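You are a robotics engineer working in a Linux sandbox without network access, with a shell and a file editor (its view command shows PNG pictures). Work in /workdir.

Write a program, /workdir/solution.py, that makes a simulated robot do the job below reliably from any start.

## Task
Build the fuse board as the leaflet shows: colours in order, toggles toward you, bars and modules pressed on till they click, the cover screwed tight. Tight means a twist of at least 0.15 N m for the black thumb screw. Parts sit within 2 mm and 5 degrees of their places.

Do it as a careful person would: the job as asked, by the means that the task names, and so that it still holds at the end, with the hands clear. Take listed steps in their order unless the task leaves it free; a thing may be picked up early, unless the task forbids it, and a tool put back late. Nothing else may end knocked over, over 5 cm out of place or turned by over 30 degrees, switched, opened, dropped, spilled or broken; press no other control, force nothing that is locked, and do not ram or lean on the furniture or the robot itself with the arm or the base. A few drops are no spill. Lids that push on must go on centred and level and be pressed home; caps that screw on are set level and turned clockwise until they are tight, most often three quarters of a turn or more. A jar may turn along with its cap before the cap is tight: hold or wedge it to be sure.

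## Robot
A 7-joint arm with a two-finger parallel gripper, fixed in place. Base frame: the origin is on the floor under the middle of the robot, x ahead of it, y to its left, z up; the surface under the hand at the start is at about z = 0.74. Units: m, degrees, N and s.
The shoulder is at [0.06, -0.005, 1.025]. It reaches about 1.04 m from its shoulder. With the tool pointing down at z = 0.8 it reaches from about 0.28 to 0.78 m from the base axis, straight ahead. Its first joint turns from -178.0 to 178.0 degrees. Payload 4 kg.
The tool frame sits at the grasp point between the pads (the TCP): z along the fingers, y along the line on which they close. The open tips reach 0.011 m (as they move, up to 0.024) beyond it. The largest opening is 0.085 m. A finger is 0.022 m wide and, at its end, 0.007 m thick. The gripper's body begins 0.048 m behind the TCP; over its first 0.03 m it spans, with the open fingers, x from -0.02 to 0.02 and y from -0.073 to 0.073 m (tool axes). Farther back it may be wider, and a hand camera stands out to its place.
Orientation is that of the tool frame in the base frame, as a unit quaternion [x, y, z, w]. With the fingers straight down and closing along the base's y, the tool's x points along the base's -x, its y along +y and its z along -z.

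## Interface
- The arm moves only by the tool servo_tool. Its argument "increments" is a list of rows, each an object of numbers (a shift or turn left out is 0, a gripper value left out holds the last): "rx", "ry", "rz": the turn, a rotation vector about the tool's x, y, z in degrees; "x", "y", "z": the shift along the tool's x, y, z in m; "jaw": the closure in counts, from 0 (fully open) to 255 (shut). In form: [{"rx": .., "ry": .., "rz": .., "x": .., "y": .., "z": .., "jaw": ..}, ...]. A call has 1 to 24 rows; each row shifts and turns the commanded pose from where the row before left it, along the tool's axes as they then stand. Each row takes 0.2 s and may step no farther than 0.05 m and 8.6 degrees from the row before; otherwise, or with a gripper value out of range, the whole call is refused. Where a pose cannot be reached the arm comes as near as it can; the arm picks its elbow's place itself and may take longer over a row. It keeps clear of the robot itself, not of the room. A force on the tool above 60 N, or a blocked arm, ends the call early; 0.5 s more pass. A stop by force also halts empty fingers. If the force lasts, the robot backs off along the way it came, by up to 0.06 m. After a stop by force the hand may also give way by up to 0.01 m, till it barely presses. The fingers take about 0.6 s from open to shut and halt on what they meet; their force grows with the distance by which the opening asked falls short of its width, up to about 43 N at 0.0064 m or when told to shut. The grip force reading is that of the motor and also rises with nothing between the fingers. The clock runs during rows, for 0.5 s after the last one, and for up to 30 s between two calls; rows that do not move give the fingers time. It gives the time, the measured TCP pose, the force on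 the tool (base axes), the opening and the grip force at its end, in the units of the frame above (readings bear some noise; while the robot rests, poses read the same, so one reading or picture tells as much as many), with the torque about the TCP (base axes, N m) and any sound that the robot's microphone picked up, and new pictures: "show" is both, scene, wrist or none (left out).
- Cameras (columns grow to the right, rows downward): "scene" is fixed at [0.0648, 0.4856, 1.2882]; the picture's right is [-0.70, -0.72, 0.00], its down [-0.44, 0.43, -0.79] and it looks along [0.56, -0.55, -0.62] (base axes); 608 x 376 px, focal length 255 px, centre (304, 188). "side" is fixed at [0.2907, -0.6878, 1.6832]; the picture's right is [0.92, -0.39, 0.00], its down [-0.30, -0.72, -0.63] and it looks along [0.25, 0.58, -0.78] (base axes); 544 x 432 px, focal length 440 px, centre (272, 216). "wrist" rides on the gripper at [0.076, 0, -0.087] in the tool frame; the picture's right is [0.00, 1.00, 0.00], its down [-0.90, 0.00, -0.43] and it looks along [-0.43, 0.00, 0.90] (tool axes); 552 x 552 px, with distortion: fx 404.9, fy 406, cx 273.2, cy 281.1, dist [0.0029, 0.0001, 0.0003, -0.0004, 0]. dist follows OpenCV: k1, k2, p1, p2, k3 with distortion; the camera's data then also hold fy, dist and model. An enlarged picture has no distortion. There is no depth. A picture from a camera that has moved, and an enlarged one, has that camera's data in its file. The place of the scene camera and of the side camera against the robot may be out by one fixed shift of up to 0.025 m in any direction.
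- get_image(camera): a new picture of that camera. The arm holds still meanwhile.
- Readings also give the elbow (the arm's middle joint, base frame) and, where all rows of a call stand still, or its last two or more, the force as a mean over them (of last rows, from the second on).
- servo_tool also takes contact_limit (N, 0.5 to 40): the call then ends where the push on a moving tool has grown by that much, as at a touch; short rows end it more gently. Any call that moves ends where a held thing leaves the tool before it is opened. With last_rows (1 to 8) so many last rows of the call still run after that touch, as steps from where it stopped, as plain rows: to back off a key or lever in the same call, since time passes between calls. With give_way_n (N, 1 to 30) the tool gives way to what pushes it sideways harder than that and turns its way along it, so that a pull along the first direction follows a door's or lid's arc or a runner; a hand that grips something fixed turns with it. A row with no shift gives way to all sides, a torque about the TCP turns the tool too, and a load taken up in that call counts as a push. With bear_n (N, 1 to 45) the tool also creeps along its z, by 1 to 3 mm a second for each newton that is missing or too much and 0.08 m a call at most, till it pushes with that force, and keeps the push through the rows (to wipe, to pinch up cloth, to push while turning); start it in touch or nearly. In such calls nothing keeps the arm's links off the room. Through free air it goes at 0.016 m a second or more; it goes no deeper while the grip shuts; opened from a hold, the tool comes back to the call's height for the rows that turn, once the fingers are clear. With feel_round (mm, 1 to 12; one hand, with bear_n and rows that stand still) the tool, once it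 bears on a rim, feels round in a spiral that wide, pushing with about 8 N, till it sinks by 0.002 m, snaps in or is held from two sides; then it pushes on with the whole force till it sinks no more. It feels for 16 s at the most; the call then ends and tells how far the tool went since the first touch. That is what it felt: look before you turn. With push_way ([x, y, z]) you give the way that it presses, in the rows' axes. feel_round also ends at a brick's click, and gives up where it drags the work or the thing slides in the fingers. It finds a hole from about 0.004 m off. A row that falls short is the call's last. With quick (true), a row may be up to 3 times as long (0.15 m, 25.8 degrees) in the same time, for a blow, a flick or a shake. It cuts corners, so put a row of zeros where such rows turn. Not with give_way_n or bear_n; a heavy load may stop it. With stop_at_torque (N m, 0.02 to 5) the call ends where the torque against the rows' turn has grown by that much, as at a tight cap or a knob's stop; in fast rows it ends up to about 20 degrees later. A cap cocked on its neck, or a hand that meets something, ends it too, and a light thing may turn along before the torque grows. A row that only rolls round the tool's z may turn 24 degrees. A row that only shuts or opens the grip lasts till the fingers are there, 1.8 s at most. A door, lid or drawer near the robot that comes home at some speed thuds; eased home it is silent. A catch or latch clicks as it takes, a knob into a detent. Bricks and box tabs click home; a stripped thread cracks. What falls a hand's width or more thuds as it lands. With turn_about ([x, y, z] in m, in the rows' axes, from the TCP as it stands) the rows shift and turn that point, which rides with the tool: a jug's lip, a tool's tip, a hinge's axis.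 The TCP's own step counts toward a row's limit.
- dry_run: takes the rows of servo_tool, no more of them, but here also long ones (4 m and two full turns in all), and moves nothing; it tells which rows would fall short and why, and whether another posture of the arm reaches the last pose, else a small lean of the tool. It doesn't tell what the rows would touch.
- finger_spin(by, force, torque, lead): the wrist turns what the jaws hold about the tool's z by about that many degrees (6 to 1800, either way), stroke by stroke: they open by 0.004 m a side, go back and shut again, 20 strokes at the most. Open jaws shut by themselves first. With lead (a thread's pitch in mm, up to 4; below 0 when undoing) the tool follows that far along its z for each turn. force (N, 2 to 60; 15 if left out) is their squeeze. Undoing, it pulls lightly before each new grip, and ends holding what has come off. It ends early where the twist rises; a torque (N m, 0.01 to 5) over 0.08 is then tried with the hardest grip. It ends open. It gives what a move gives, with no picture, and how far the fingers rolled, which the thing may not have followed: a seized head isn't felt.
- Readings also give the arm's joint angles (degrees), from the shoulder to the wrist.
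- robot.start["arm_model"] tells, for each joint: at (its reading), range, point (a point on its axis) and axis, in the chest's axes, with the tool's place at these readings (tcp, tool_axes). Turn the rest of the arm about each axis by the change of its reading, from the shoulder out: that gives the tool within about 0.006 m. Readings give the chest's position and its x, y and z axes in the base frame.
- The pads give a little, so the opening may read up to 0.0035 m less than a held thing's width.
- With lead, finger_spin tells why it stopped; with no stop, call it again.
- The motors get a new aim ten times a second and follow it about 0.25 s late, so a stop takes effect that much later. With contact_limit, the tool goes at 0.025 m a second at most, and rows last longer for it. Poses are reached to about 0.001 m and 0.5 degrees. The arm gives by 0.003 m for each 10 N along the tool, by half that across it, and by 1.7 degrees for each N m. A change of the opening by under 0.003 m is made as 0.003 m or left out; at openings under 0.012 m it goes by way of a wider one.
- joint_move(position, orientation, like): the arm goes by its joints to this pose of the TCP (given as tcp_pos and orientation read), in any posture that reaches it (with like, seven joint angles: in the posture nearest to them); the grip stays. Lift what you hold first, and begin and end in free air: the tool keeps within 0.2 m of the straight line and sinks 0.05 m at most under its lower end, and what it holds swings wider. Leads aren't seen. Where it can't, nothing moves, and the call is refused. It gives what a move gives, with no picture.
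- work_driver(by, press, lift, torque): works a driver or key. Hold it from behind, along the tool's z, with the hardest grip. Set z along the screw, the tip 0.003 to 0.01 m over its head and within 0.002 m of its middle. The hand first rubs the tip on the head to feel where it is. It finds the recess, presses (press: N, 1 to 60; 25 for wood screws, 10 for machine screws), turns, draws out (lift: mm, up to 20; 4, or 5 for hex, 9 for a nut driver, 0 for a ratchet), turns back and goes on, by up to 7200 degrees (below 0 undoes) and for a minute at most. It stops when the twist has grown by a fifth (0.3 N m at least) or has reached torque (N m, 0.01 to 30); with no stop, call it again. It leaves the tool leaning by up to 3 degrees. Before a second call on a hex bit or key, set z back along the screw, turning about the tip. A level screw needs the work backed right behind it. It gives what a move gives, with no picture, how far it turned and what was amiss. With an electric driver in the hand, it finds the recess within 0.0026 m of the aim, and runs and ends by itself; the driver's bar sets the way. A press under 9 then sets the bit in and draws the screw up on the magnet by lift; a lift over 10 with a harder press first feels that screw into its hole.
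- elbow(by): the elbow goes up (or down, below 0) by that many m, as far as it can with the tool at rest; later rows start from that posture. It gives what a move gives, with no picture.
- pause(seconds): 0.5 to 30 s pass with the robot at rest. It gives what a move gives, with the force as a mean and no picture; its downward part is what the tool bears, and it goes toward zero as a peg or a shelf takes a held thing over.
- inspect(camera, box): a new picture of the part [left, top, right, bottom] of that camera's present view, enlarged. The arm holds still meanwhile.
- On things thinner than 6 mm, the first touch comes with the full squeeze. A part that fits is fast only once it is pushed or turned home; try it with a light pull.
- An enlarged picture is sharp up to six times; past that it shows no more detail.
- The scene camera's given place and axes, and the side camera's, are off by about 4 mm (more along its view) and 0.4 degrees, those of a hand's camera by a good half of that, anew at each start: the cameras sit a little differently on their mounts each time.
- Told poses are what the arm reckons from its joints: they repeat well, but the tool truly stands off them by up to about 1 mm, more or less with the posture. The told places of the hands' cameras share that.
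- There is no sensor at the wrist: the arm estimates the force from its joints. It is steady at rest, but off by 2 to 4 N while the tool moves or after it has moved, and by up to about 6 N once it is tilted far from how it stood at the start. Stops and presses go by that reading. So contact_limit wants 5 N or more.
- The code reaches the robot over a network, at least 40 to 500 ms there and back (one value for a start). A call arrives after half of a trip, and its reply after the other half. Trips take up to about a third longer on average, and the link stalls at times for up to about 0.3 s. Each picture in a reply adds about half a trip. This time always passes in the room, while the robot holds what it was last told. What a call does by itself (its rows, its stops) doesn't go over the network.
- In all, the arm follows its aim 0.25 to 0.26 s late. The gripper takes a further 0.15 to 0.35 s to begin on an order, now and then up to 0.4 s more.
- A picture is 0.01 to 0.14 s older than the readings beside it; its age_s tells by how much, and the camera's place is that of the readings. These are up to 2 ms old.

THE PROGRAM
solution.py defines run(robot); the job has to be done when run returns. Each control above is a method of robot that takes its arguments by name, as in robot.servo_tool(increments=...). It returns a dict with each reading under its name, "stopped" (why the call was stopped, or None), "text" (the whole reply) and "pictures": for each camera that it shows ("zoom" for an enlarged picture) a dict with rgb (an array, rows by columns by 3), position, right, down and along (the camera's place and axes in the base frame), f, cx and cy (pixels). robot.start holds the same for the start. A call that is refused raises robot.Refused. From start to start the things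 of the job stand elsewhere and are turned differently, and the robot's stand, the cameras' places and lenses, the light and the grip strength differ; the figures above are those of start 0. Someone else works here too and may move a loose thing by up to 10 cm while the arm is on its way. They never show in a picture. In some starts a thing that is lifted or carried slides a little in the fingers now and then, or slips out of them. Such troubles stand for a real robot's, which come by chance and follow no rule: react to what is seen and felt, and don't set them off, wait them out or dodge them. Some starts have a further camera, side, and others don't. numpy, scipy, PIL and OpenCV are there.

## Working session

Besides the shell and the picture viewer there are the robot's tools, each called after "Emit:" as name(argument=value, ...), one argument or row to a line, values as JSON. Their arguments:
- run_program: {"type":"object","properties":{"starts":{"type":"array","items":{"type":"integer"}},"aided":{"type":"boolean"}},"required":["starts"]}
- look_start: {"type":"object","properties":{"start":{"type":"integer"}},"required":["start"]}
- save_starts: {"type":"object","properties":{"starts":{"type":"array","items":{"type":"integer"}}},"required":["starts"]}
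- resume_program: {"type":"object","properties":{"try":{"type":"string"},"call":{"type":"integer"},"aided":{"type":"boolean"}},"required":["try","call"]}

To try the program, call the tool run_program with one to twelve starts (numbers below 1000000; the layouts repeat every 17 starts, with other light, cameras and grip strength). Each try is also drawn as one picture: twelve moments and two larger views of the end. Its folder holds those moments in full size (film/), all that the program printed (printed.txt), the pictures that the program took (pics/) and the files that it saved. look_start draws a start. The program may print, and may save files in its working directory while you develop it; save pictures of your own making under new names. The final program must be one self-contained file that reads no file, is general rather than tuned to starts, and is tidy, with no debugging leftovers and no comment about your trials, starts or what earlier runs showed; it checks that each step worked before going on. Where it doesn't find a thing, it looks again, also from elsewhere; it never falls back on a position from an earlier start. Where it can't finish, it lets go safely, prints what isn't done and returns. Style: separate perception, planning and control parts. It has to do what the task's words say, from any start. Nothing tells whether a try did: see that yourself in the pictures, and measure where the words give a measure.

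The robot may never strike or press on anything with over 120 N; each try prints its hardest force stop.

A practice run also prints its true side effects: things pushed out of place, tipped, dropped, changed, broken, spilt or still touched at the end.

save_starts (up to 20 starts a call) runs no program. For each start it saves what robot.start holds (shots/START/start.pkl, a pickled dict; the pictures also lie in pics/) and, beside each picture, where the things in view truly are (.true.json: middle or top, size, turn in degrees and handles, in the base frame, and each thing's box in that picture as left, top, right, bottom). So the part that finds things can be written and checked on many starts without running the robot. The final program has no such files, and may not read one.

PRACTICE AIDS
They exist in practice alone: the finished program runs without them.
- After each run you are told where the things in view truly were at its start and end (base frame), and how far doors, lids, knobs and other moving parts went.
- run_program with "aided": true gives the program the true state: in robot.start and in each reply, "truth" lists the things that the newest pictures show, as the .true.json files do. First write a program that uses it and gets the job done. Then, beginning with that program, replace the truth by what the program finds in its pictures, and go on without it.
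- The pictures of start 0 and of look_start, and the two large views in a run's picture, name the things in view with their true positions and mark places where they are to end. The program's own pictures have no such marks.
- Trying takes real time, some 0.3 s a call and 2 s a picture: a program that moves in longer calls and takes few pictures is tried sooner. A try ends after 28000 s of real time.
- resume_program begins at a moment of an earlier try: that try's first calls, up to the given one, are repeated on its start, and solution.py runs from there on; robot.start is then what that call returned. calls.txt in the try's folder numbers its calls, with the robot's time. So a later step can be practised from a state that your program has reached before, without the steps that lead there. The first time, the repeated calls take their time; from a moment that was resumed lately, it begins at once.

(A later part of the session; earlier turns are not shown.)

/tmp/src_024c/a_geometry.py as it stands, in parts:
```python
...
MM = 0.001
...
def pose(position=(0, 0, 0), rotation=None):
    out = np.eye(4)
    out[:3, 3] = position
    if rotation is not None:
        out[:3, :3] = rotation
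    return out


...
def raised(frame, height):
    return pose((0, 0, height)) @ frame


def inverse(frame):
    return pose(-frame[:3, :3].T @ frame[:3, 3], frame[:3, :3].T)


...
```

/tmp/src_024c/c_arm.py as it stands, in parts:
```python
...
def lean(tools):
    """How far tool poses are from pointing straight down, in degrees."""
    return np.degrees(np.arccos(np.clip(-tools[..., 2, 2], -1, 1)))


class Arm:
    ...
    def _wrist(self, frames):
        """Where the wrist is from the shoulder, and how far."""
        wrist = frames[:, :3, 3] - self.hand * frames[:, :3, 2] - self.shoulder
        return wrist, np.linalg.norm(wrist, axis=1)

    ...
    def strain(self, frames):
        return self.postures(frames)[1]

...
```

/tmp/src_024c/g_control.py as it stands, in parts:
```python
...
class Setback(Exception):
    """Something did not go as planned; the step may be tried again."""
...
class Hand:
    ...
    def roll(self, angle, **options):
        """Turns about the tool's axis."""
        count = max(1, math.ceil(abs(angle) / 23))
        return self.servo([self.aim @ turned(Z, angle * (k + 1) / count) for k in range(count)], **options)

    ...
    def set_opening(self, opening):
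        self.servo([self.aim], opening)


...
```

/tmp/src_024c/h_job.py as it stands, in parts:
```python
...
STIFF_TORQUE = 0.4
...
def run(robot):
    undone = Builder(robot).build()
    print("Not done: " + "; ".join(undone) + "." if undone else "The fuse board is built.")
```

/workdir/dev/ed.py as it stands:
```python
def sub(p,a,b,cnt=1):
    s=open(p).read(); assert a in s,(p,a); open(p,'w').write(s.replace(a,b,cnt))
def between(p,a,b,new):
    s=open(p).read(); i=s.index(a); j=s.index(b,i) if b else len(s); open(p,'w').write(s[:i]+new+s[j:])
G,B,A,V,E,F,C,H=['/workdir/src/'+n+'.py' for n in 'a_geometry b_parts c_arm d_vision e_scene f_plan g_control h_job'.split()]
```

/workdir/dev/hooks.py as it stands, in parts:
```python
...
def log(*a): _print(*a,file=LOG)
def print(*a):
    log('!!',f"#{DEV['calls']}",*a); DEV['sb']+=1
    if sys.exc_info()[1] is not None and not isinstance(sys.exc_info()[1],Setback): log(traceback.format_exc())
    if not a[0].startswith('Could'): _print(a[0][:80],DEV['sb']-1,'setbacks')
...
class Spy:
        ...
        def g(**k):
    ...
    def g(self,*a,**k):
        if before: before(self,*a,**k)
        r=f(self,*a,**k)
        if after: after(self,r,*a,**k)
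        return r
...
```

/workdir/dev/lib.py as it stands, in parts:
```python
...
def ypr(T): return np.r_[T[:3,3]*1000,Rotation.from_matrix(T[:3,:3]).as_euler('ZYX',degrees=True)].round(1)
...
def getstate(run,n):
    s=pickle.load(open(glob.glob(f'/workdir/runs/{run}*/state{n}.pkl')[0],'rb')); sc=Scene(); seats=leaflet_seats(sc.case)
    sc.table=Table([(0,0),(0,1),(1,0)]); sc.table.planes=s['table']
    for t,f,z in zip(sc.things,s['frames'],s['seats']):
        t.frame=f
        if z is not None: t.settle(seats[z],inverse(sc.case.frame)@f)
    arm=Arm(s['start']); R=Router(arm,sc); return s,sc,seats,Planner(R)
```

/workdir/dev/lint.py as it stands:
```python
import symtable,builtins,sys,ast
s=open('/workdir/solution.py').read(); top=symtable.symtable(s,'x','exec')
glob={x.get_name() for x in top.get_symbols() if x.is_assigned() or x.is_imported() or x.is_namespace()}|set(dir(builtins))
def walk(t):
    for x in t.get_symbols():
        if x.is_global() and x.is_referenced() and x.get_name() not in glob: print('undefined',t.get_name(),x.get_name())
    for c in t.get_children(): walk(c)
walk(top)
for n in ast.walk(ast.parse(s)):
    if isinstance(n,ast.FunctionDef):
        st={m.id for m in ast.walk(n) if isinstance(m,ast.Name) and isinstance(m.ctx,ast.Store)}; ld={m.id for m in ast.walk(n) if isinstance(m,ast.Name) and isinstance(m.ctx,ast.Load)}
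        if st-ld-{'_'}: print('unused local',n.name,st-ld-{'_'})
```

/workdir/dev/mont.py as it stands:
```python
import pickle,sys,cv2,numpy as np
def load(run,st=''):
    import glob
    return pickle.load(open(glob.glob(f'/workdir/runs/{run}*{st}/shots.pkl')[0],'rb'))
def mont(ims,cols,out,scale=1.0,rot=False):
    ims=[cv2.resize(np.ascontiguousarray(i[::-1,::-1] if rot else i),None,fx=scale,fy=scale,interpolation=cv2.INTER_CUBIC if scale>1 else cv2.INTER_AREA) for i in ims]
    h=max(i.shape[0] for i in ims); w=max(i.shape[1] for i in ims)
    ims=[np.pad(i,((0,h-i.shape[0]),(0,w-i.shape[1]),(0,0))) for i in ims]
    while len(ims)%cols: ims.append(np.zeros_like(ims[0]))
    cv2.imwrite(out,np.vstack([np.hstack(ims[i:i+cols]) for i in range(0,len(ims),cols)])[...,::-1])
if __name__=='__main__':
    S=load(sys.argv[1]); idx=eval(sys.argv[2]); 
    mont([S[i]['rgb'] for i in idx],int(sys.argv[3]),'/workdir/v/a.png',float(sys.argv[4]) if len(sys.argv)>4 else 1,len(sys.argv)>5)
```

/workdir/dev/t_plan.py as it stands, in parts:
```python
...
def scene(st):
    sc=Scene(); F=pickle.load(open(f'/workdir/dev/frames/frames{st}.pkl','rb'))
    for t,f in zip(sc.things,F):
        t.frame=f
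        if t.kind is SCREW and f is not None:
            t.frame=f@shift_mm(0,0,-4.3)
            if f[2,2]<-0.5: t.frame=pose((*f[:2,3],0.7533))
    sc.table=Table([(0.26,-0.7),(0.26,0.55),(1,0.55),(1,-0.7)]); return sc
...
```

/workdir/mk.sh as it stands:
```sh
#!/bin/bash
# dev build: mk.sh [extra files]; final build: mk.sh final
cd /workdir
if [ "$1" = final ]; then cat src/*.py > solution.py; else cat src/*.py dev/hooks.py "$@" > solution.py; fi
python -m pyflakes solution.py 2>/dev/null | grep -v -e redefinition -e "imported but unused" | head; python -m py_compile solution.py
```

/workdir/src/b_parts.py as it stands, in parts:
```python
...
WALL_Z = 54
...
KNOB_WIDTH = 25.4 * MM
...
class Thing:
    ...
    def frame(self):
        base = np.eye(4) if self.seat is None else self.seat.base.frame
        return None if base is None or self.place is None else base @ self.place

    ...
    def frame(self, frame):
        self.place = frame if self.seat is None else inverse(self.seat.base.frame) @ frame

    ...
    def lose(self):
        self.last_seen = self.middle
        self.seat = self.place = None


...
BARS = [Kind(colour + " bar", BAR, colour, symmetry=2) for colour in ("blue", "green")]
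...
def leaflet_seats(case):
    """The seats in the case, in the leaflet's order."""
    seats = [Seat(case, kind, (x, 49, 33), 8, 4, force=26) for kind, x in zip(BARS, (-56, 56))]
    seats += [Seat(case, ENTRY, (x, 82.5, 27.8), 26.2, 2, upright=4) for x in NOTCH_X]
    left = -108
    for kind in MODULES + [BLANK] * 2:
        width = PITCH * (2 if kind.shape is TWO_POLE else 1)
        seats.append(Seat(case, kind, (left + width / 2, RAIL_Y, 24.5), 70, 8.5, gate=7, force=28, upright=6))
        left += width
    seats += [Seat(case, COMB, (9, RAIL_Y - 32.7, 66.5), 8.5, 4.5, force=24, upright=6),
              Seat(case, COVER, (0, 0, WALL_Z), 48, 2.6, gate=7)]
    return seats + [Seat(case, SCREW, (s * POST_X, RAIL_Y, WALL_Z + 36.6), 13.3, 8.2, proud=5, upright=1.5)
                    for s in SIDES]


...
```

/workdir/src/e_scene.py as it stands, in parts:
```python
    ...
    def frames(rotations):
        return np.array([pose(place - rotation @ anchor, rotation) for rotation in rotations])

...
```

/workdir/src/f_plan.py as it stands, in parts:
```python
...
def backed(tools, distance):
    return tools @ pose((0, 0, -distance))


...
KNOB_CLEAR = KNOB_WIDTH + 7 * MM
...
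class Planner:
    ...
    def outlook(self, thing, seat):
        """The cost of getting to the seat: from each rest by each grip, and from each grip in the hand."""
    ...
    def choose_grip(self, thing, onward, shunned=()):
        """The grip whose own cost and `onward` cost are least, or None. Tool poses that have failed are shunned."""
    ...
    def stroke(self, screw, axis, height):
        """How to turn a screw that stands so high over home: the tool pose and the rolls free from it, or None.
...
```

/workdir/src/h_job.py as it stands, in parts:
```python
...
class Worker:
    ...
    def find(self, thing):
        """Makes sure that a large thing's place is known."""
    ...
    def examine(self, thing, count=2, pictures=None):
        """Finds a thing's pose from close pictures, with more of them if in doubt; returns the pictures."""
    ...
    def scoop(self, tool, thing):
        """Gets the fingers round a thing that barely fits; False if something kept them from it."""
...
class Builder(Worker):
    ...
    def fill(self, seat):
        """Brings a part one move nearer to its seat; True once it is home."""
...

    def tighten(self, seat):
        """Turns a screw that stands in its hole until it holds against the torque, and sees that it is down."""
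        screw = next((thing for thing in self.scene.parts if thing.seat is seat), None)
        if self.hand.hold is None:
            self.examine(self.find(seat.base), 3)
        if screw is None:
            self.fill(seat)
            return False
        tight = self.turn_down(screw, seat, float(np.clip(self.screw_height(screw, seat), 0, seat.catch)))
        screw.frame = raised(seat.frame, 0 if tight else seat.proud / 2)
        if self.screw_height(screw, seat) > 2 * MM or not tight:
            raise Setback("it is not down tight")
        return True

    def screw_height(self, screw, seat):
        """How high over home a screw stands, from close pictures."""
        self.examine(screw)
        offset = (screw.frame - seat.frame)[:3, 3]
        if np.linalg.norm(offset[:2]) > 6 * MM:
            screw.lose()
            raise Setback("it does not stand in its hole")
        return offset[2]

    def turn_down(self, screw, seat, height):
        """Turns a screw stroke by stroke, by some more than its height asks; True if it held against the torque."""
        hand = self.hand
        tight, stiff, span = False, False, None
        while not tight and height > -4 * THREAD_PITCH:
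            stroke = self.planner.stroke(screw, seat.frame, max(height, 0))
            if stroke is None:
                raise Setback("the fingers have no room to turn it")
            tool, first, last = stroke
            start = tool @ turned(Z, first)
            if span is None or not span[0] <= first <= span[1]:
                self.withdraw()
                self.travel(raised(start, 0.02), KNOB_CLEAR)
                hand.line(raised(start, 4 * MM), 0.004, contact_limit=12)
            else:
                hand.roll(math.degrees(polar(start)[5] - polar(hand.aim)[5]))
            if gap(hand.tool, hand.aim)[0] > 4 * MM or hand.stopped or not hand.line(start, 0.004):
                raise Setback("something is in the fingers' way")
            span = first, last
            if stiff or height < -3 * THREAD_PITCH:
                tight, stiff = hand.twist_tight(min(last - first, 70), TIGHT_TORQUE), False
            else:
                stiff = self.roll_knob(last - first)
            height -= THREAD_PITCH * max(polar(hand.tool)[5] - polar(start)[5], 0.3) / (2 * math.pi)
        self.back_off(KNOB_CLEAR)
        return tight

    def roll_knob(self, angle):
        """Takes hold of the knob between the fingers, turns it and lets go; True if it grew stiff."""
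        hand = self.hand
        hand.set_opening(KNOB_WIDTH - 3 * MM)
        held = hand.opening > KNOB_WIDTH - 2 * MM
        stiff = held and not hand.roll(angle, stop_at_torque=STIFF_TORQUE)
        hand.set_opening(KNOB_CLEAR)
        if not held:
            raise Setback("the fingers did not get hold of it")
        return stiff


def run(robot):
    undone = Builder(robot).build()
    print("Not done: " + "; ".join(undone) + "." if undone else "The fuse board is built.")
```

```bash
cd /workdir; for k in cover thumb; do for r in 023 024; do python dev/ins.py $r $k; done | grep -v '^/' | sed -E 's/.*#[0-9]+\/([0-9]+) [^T]*//' | tr '\n' ';'; echo; echo; done; for r in 023 024; do python dev/ins.py $r 'red|teal|black|yell|blue br|oran|purp|green br|blank'; done | grep -v '^/' | awk '{n=gsub(/T\(/,"T("); if (n!=1 || $0!~/B\*/) print}' | cut -c1-230; grep -h '^!!' runs/02[34]*/log.txt | sed -E 's/.*yet: //; s/^!! #[0-9]+ //' | sort | uniq -c | sort -rn
```

```text
T(0.6,-0.1,1);T(0.5,0.5,0.4);T(0.1,0.2,1.4);T(0.7,0.3,0.9);T(0.4,0.1,3.8) T(0.7,0.2,0.3);T(-0.6,0.2,1.2);T(-0.3,0.5,0.3);T(-0.3,0.4,1.2);T(-0,0.2,1.2);T(0.1,-0.3,0.5);T(0.5,0.1,1.3);T(-0.1,-0.2,2.2);T(-0.4,0.3,1.8);T(-0.7,-0.1,0.2);T(0.3,-0.3,2.9) T(0.4,-0.1,2.9);T(-0.7,-0.5,1.3);T(-0.1,-0.2,1.8);T(0.4,-0.1,-0.3);T(0.2,0.7,1.1);T(-0.1,0.4,2.2);

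T(1.2,0.5,6.4);T(0.5,-0.8,14.6) T(1.2,0.4,6.2);T(-0.6,-0.4,4.7);T(-0.2,-0.6,5.4);T(0.5,0.9,5.3);T(0.3,0.3,4.9);T(-1,-0.3,4.9);T(-0.8,-0.4,5.2);T(-0.4,0.3,13.7) T(-0.4,0.4,13.6);T(-0.5,0.4,13.6) T(-0.6,0.5,13.6) F(-0.9,-1.3,5.3) T(-0.9,-1.3,5.3);T(-0.3,0.1,5.5);T(-0.3,0.8,4.7);T(-0.4,1.5,4);T(1.5,-0.1,6.4);T(0.6,-0.3,5.1);T(-0.1,0.4,5.6);T(0.2,0.1,5.9);T(0.4,0.7,5.3);T(0.3,0.7,4.8);T(1.7,-0.3,6.3);T(1.8,-0.6,6.8);T(0.3,0.6,5.9);T(0.2,0.7,5.8);T(0.4,0.7,4.5);T(0.7,0,5.9);T(-0.2,1,7.5);T(0.4,0.1,6.3);T(-1.4,-0.6,5.2);T(-1.4,-0.4,6.5);T(0.2,-0.5,12) T(0.1,0.1,11.8);T(-1.3,0.4,11.8) T(-1.3,0.5,11.8) F(-0.2,-2.5,6.8) T(-0.2,-2.5,6.8);T(0.1,-0.4,11.7) T(0.2,-0.4,8.9);T(-0.7,0.5,12.4) T(-0.8,0.5,12.4) F(-1.8,-2.2,4.2) T(-1.8,-2.2,4.2);T(-0.5,-0.7,4.9);T(0.1,-0.8,4.8);T(-0.2,-0.7,3.4);T(0.3,-1.1,3.8);T(1.4,0.7,5.3);T(0.6,-0.2,6.7);T(-0.4,-1.2,6.5);T(1.5,-1.3,5.6);

   yellow b #624/0 H(0.8,0.5).68 L(-0.3,0.4).63 T(-0.4,1,7.3) B(-0.2,3.4,3.6)
     37 it slipped out of the fingers.
     37 it slid in the fingers.
     21 it is not where it was.
     18 it is not down tight.
     18 The fuse board is built.
      9 the hand cannot get at the comb.
      9 it is caught on something.
      4 the fingers did not get hold of it.
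      4 the arm fell short.
      2 there is no clear way.
      2 it does not sit in the fingers as it should.
      2 it does not go in.
      1 it has been moved.
      1 it does not stand in its hole.
      1 Not done: tighten the thumb screw; tighten the thumb screw.
      1 Not done: fit the comb; fit the cover; fit the thumb screw; fit the thumb screw; tighten the thumb screw; tighten the thumb screw.
```

```bash
cd /workdir; python - <<'E'
import glob,re,numpy as np
R=[]
for d in sorted(glob.glob('runs/024*')):
    if d[-2:] in('86','91','93'): continue
    for t in open(d+'/log.txt').read().split('tighten the thumb screw call')[1:]:
        m=re.findall(r'refine thumb screw \[.*?\] \[(.*?)\] -> \[(.*?)\]',t)
        if not m: continue
        f=lambda s:np.array(s.split(),float)
        P=np.array([np.r_[f(a)[:2],f(b)[:2]] for a,b in re.findall(r'stop=0.4 \[(.*?)\] .*?F \[(.*?)\]',t)])
        O=np.array([f(b)[:2] for b in re.findall(r'se1  \[.*?F \[(.*?)\] w3[23]',t)]).mean(0)
        fin=f(re.findall(r'fi0 .*? \[(.*?)\]',t)[-1])[:2]
        c=P[:,:2].mean(0); seat=f(m[-1][0])[:2]; a=f(m[0][1])[:2]; b=f(m[-1][1])[:2]
        R.append(np.r_[seat-c,a-c,b-c,P[:,2:].mean(0)-O]); print(d[-2:],R[-1].round(1), 'h0',round(f(m[0][1])[2]-f(m[-1][0])[2],1),'h1',round(f(m[-1][1])[2]-f(m[-1][0])[2],1))
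R=np.array(R); print(np.sqrt((R**2).mean(0)).round(2))
E
```

```text
90 [-0.6  1.5 -0.6  0.9 -0.1  1.2 -1.4 -3.8] h0 5.0 h1 -0.6
90 [-0.1  0.6  0.2 -0.1  0.7  0.4 -4.  -2.3] h0 5.4 h1 0.0
92 [ 0.8 -1.7  0.4 -1.5  0.4 -1.  -4.   2. ] h0 5.6 h1 0.7
92 [ 0.1 -0.9  0.3 -0.4  0.2 -0.9 -2.4 -0.1] h0 6.0 h1 1.0
94 [ 1.5 -1.1 -0.6 -0.9 -0.1 -1.1 -4.3  2.4] h0 5.2 h1 1.9
94 [ 1.  -0.8 -1.  -0.7 -0.5 -1.1 -4.6  1.2] h0 5.9 h1 1.2
95 [ 1.6 -0.8  0.3 -0.2  0.1 -0.4 -3.8  0.5] h0 4.9 h1 0.6
95 [-0.3 -1.  -0.8 -0.2 -0.8 -0.5 -2.3  1.6] h0 5.2 h1 1.0
96 [ 0.5  0.4  0.2 -0.   0.  -0.  -2.5 -2.4] h0 4.8 h1 0.3
96 [ 0.6  0.5 -0.4  0.2 -0.1 -0.  -2.9 -0.6] h0 4.8 h1 0.2
97 [-0.4  1.1 -0.9  0.9 -0.5  1.1 -1.  -1.8] h0 4.3 h1 -0.5
97 [ 0.9  1.1  0.7  0.4  0.5  1.3 -2.5 -3.1] h0 4.9 h1 -0.4
98 [ 1.4 -0.4 -0.2 -1.4 -0.9 -1.4 -3.6  0.6] h0 5.2 h1 0.5
98 [ 1.1  0.4 -0.7 -0.5 -0.4 -0.5 -4.2  0. ] h0 4.8 h1 0.9
[0.91 0.95 0.58 0.73 0.48 0.89 3.3  1.95]
```

```bash
cd /workdir; python - <<'E'
exec(open('/workdir/dev/ed.py').read())
between(H,'    def tighten(self','    def turn_down','''    def tighten(self, seat):
        """Turns a screw that stands in its hole until it holds against the torque, and sees that it is down."""
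        case = self.find(seat.base)
        if self.in_work is not None:
            self.examine(case, 3)
        screw = self.in_work = next((thing for thing in self.scene.parts if thing.seat is seat), None)
        if screw is None:
            self.fill(seat)
            return False
        tight = self.turn_down(screw, seat, float(np.clip(self.screw_height(screw, seat), 0, seat.catch)))
        screw.frame = raised(seat.frame, 0 if tight else seat.proud / 2)
        if self.screw_height(screw, seat) > 0.6 * seat.proud or not tight:
            raise Setback("it is not down tight")
        return True

    def screw_height(self, screw, seat):
        """How high over home a screw stands, from close pictures. They also tell just where its hole is."""
        self.examine(screw)
        offset = (screw.frame - seat.frame)[:3, 3]
        if np.linalg.norm(offset[:2]) > 5 * MM:
            screw.lose()
            raise Setback("it does not stand in its hole")
        seat.base.frame = pose(0.8 * offset * (1, 1, 0)) @ seat.base.frame
        screw.frame = raised(seat.frame, offset[2])
        return offset[2]

''')
between(H,'    def roll_knob','def run(','''    def roll_knob(self, angle):
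        """Takes hold of the knob between the fingers, turns it and lets go; True if it grew stiff."""
        hand = self.hand
        hand.set_opening(KNOB_WIDTH - 3 * MM)
        try:
            if hand.opening < KNOB_WIDTH - 2 * MM:
                raise Setback("the fingers did not get hold of it")
            return not hand.roll(angle, stop_at_torque=STIFF_TORQUE)
        finally:
            hand.set_opening(KNOB_CLEAR)


''')
sub(B,'(x, 82.5, 27.8), 26.2, 2, upright=4','(x, 82.5, 27.8), 26.2, 3.5, upright=4')
sub(B,'(x, 49, 33), 8, 4, force=26','(x, 49, 33), 8, 4.8, force=26')
sub(B,'(0, 0, WALL_Z), 48, 2.6, gate=7','(0, 0, WALL_Z), 48, 3, gate=7')
E
grep -h -A14 "rel\[ *0.3 -0.3  2.9\]" runs/024*/log.txt | cut -c1-150 | head -40; grep -h ' holds' runs/02[34]*/log.txt | grep False
```

```text
   #953 1807s se5 cont=7 [545.6 -19.3 869.8] e8.1/0.2 rel[ 0.3 -0.3  2.9] F [ 0.   0.7 -2.4] w14.0  TOUCH 
   #954 1809s se3 cont=10 [545.8 -19.4 869.8] e7.9/0.1 rel[ 0.4 -0.1  2.9] F [-0.1  1.  -2.5] w14.0  TOUCH 
   #955 1810s se3 bear=2 [545.8 -19.4 869.7] e0.1/0.0 rel[ 0.4 -0.1  2.8] F [-0.6  0.6  0.8] w14.0   
   #956 1813s se12  [545.7 -19.5 925.4] e1.4/0.0 rel[ 0.5 -0.2 58.5] F [ 0.7 -0.9 -3.3] w14.0 q[  14   31   10   90   12   61 -101]  
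   #957 1815s se4  [545.7 -19.5 925.1] e1.8/0.1 rel[ 0.5 -0.2 58.2] F [ 0.7 -0.9 -3.2] w14.0 q[  14   31   10   90   12   61 -101]  
 hold 958 [-0.4 -0.   1.2 -0.1  0.   0.1] sup0.84 agr0.60
 adjust [ 0.2  0.4  0.1 -0. ] gain0.27 err1.2
 line_up lean16 sight0.39 agr0.37 sup0.57 case [521.3 -29.7 -90.1] doubt0.6
   #959 1817s se3 cont=10 [545.8 -18.8 914.6] e1.6/0.2 rel[-0.2 -0.2 46.4] F [-0.8 -1.2 -2.8] w14.0   
   #960 1818s se3 cont=10 [545.6 -19.3 904.4] e1.9/0.2 rel[ 0.3 -0.4 36.2] F [ 0.2 -0.7 -2.4] w14.0   
   #961 1819s se4 cont=10 [545.8 -18.7 889.7] e1.5/0.2 rel[-0.4 -0.2 21.5] F [ 0.9 -1.2 -2.5] w14.0   
 hold 962 [-0.1  0.   0.1  0.1 -0.   0. ] sup0.81 agr0.60
 adjust [0.2 0.2 0.1 0. ] gain0.61 err0.5
 line_up lean16 sight0.38 agr0.37 sup0.58 case [521.4 -29.8 -90.1] doubt0.4
   #963 1821s se2 cont=8.0 [546.  -18.9 885.8] e1.5/0.1 rel[-0.3 -0.2 17.5] F [ 1.1 -1.1 -1.4] w14.0   
 holds False [ 15.8 -18.5  10.2   1.  -90.    0.9]
 holds False [ 2.  -1.1  2.  -0.8 -1.5 -0.2]
 holds False [-0.7 18.5 -0.4  0.5  0.   3.4]
 holds False [-0.8 15.8  0.1  0.2  0.2 -4.2]
 holds False [-0.9 14.2  0.2  0.  -0.1 -6.6]
 holds False [-0.7 10.8  0.5  0.3 -0.3 -0.8]
 holds False [-1.1  8.8  0.2  0.3  0.3 -1.5]
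 holds False [-0.7  5.7 -0.   0.3 -0.2  5.7]
 holds False [-0.5  4.2  0.   0.3  0.  -6. ]
 holds False [ 1.1 -0.3  1.9 -0.  -0.7  0.1]
```

```bash
cd /workdir; ./mk.sh final; python dev/lint.py; ./mk.sh; cat dev/t_plan.py | head -30; cat > dev/t_s2.py <<'E'
exec(open('/workdir/dev/lib.py').read())
s,sc,seats,pl=getstate('024_start91',1169)
for seat in seats[-2:]:
    screw=next(t for t in sc.parts if t.seat is seat)
    print([pl.stroke(screw,seat.frame,h*MM)[1:] for h in (8,6,5,3,1,0)])
s,sc,seats,pl=getstate('024_start91',139)
bar=next(t for t in sc.parts if t.kind is BARS[1])
bar.frame=pose((.6784,-.0318,.7473),Rotation.from_euler('ZYX',(-179.7,.2,-90.2),degrees=True).as_matrix())
fr,fh=pl.outlook(bar,seats[1]); g=pl.choose_grip(bar,fh); tool=bar.frame@g.frames[0]; print(ypr(g.frames[0]),g.widths,lean(tool))
w=pl.scoop(tool,bar); print([ypr(inverse(tool)@x) for x in (w[0],w[-1])],pl.arm.strain(np.array(w)),pl.arm._wrist(np.array([tool,backed(tool,.035),w[0],backed(w[0],.025)]))[1],pl.arm.upper+pl.arm.fore)
s,sc,seats,pl=getstate('024_start95',112)
bar=next(t for t in sc.parts if t.kind is BARS[1])
fr,fh=pl.outlook(bar,seats[1]); g=pl.choose_grip(bar,fh); tool=bar.frame@g.frames[0]; print(ypr(g.frames[0]),g.widths,lean(tool),pl.arm._wrist(np.array([tool,backed(tool,.035)]))[1])
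E
python dev/t_s2.py
```

```text
exec(open('/workdir/dev/lib.py').read())
def scene(st):
    sc=Scene(); F=pickle.load(open(f'/workdir/dev/frames/frames{st}.pkl','rb'))
    for t,f in zip(sc.things,F):
        t.frame=f
        if t.kind is SCREW and f is not None:
            t.frame=f@shift_mm(0,0,-4.3)
            if f[2,2]<-0.5: t.frame=pose((*f[:2,3],0.7533))
    sc.table=Table([(0.26,-0.7),(0.26,0.55),(1,0.55),(1,-0.7)]); return sc
def desc(T): v=polar(T); return f'r{v[1]:.2f} l{lean(T):.0f} o{math.degrees(v[5]):.0f}'
if __name__=='__main__':
  start=pickle.load(open('/workdir/shots/0/start.pkl','rb')); arm=Arm(start)
  for st in eval(sys.argv[1]):
    sc=scene(st); ro=Router(arm,sc); pl=Planner(ro); t0=time.time()
    pc=pl.case_place(); print(st%17,'case',ypr(sc.case.frame)[[0,1,3]],'->',pc is not None and ypr(pc)[[0,1,3]],round(time.time()-t0,1)); sc.case.frame=sc.case.frame if pc is None else pc
    for seat in leaflet_seats(sc.case):
        if seat.kind is MODULES[0]:
            pc=pl.case_place()
            if pc is not None: print('  again',ypr(pc)[[0,1,3]]); sc.case.frame=pc
        th=next(t for t in sc.things if t.kind is seat.kind and not t.seat); line=''; t0=time.time(); n=0
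        if th.frame is None: th.seat=seat; continue
        line=f'{th.kind.name[:9]} {(th.middle[:2]*1000).round().astype(int)} t{angle_between(th.frame[:3,2],Z):.0f}: '
        fr,fh=pl.outlook(th,seat); odd=False
        for n in range(5):
            g=pl.choose_grip(th,fh)
            if g is None:
                bl=pl.blocker(th,seat)
                if bl is None: line+='NO GRIP'; n=9; break
                g=pl.choose_grip(bl,pl.rest_costs(bl,grips_of(bl.kind)).min(0)); bl.frame=pl.any_rest(Hold(bl,inverse(g.frames[0]),g.widths[0])); line+=f'(aside {bl.kind.name}) '; fr,fh=pl.outlook(th,seat); continue
            line+=f'[w{g.widths[0]*1000:.0f} c{g.costs[0]:.1f} {desc(th.frame@g.frames[0])}'
[(np.int64(-220), np.int64(24)), (np.int64(-192), np.int64(-120)), (np.int64(-192), np.int64(-120)), (np.int64(-192), np.int64(-120)), (np.int64(-192), np.int64(-120)), (np.int64(-192), np.int64(-120))]
[(np.int64(-188), np.int64(60)), (np.int64(-188), np.int64(60)), (np.int64(-188), np.int64(60)), (np.int64(-188), np.int64(60)), (np.int64(-188), np.int64(60)), (np.int64(-188), np.int64(60))]
[  0.  -10.4  15.5 -90.   30.  180. ] [0.08] 60.200199911494714
[array([  0. ,  -5.6,  -7.2,   0. ,   0. , -10. ]), array([0., 5., 0., 0., 0., 0.])] [0.17 0.17 0.16 0.16 0.12 0.09 0.05 0.03 0.06] [0.7  0.71 0.65 0.65] 0.7351617210123623
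[ 0.  22.1 11.6  0.   0.  90. ] [0.02] 0.21842322441125592 [0.64 0.65]
```

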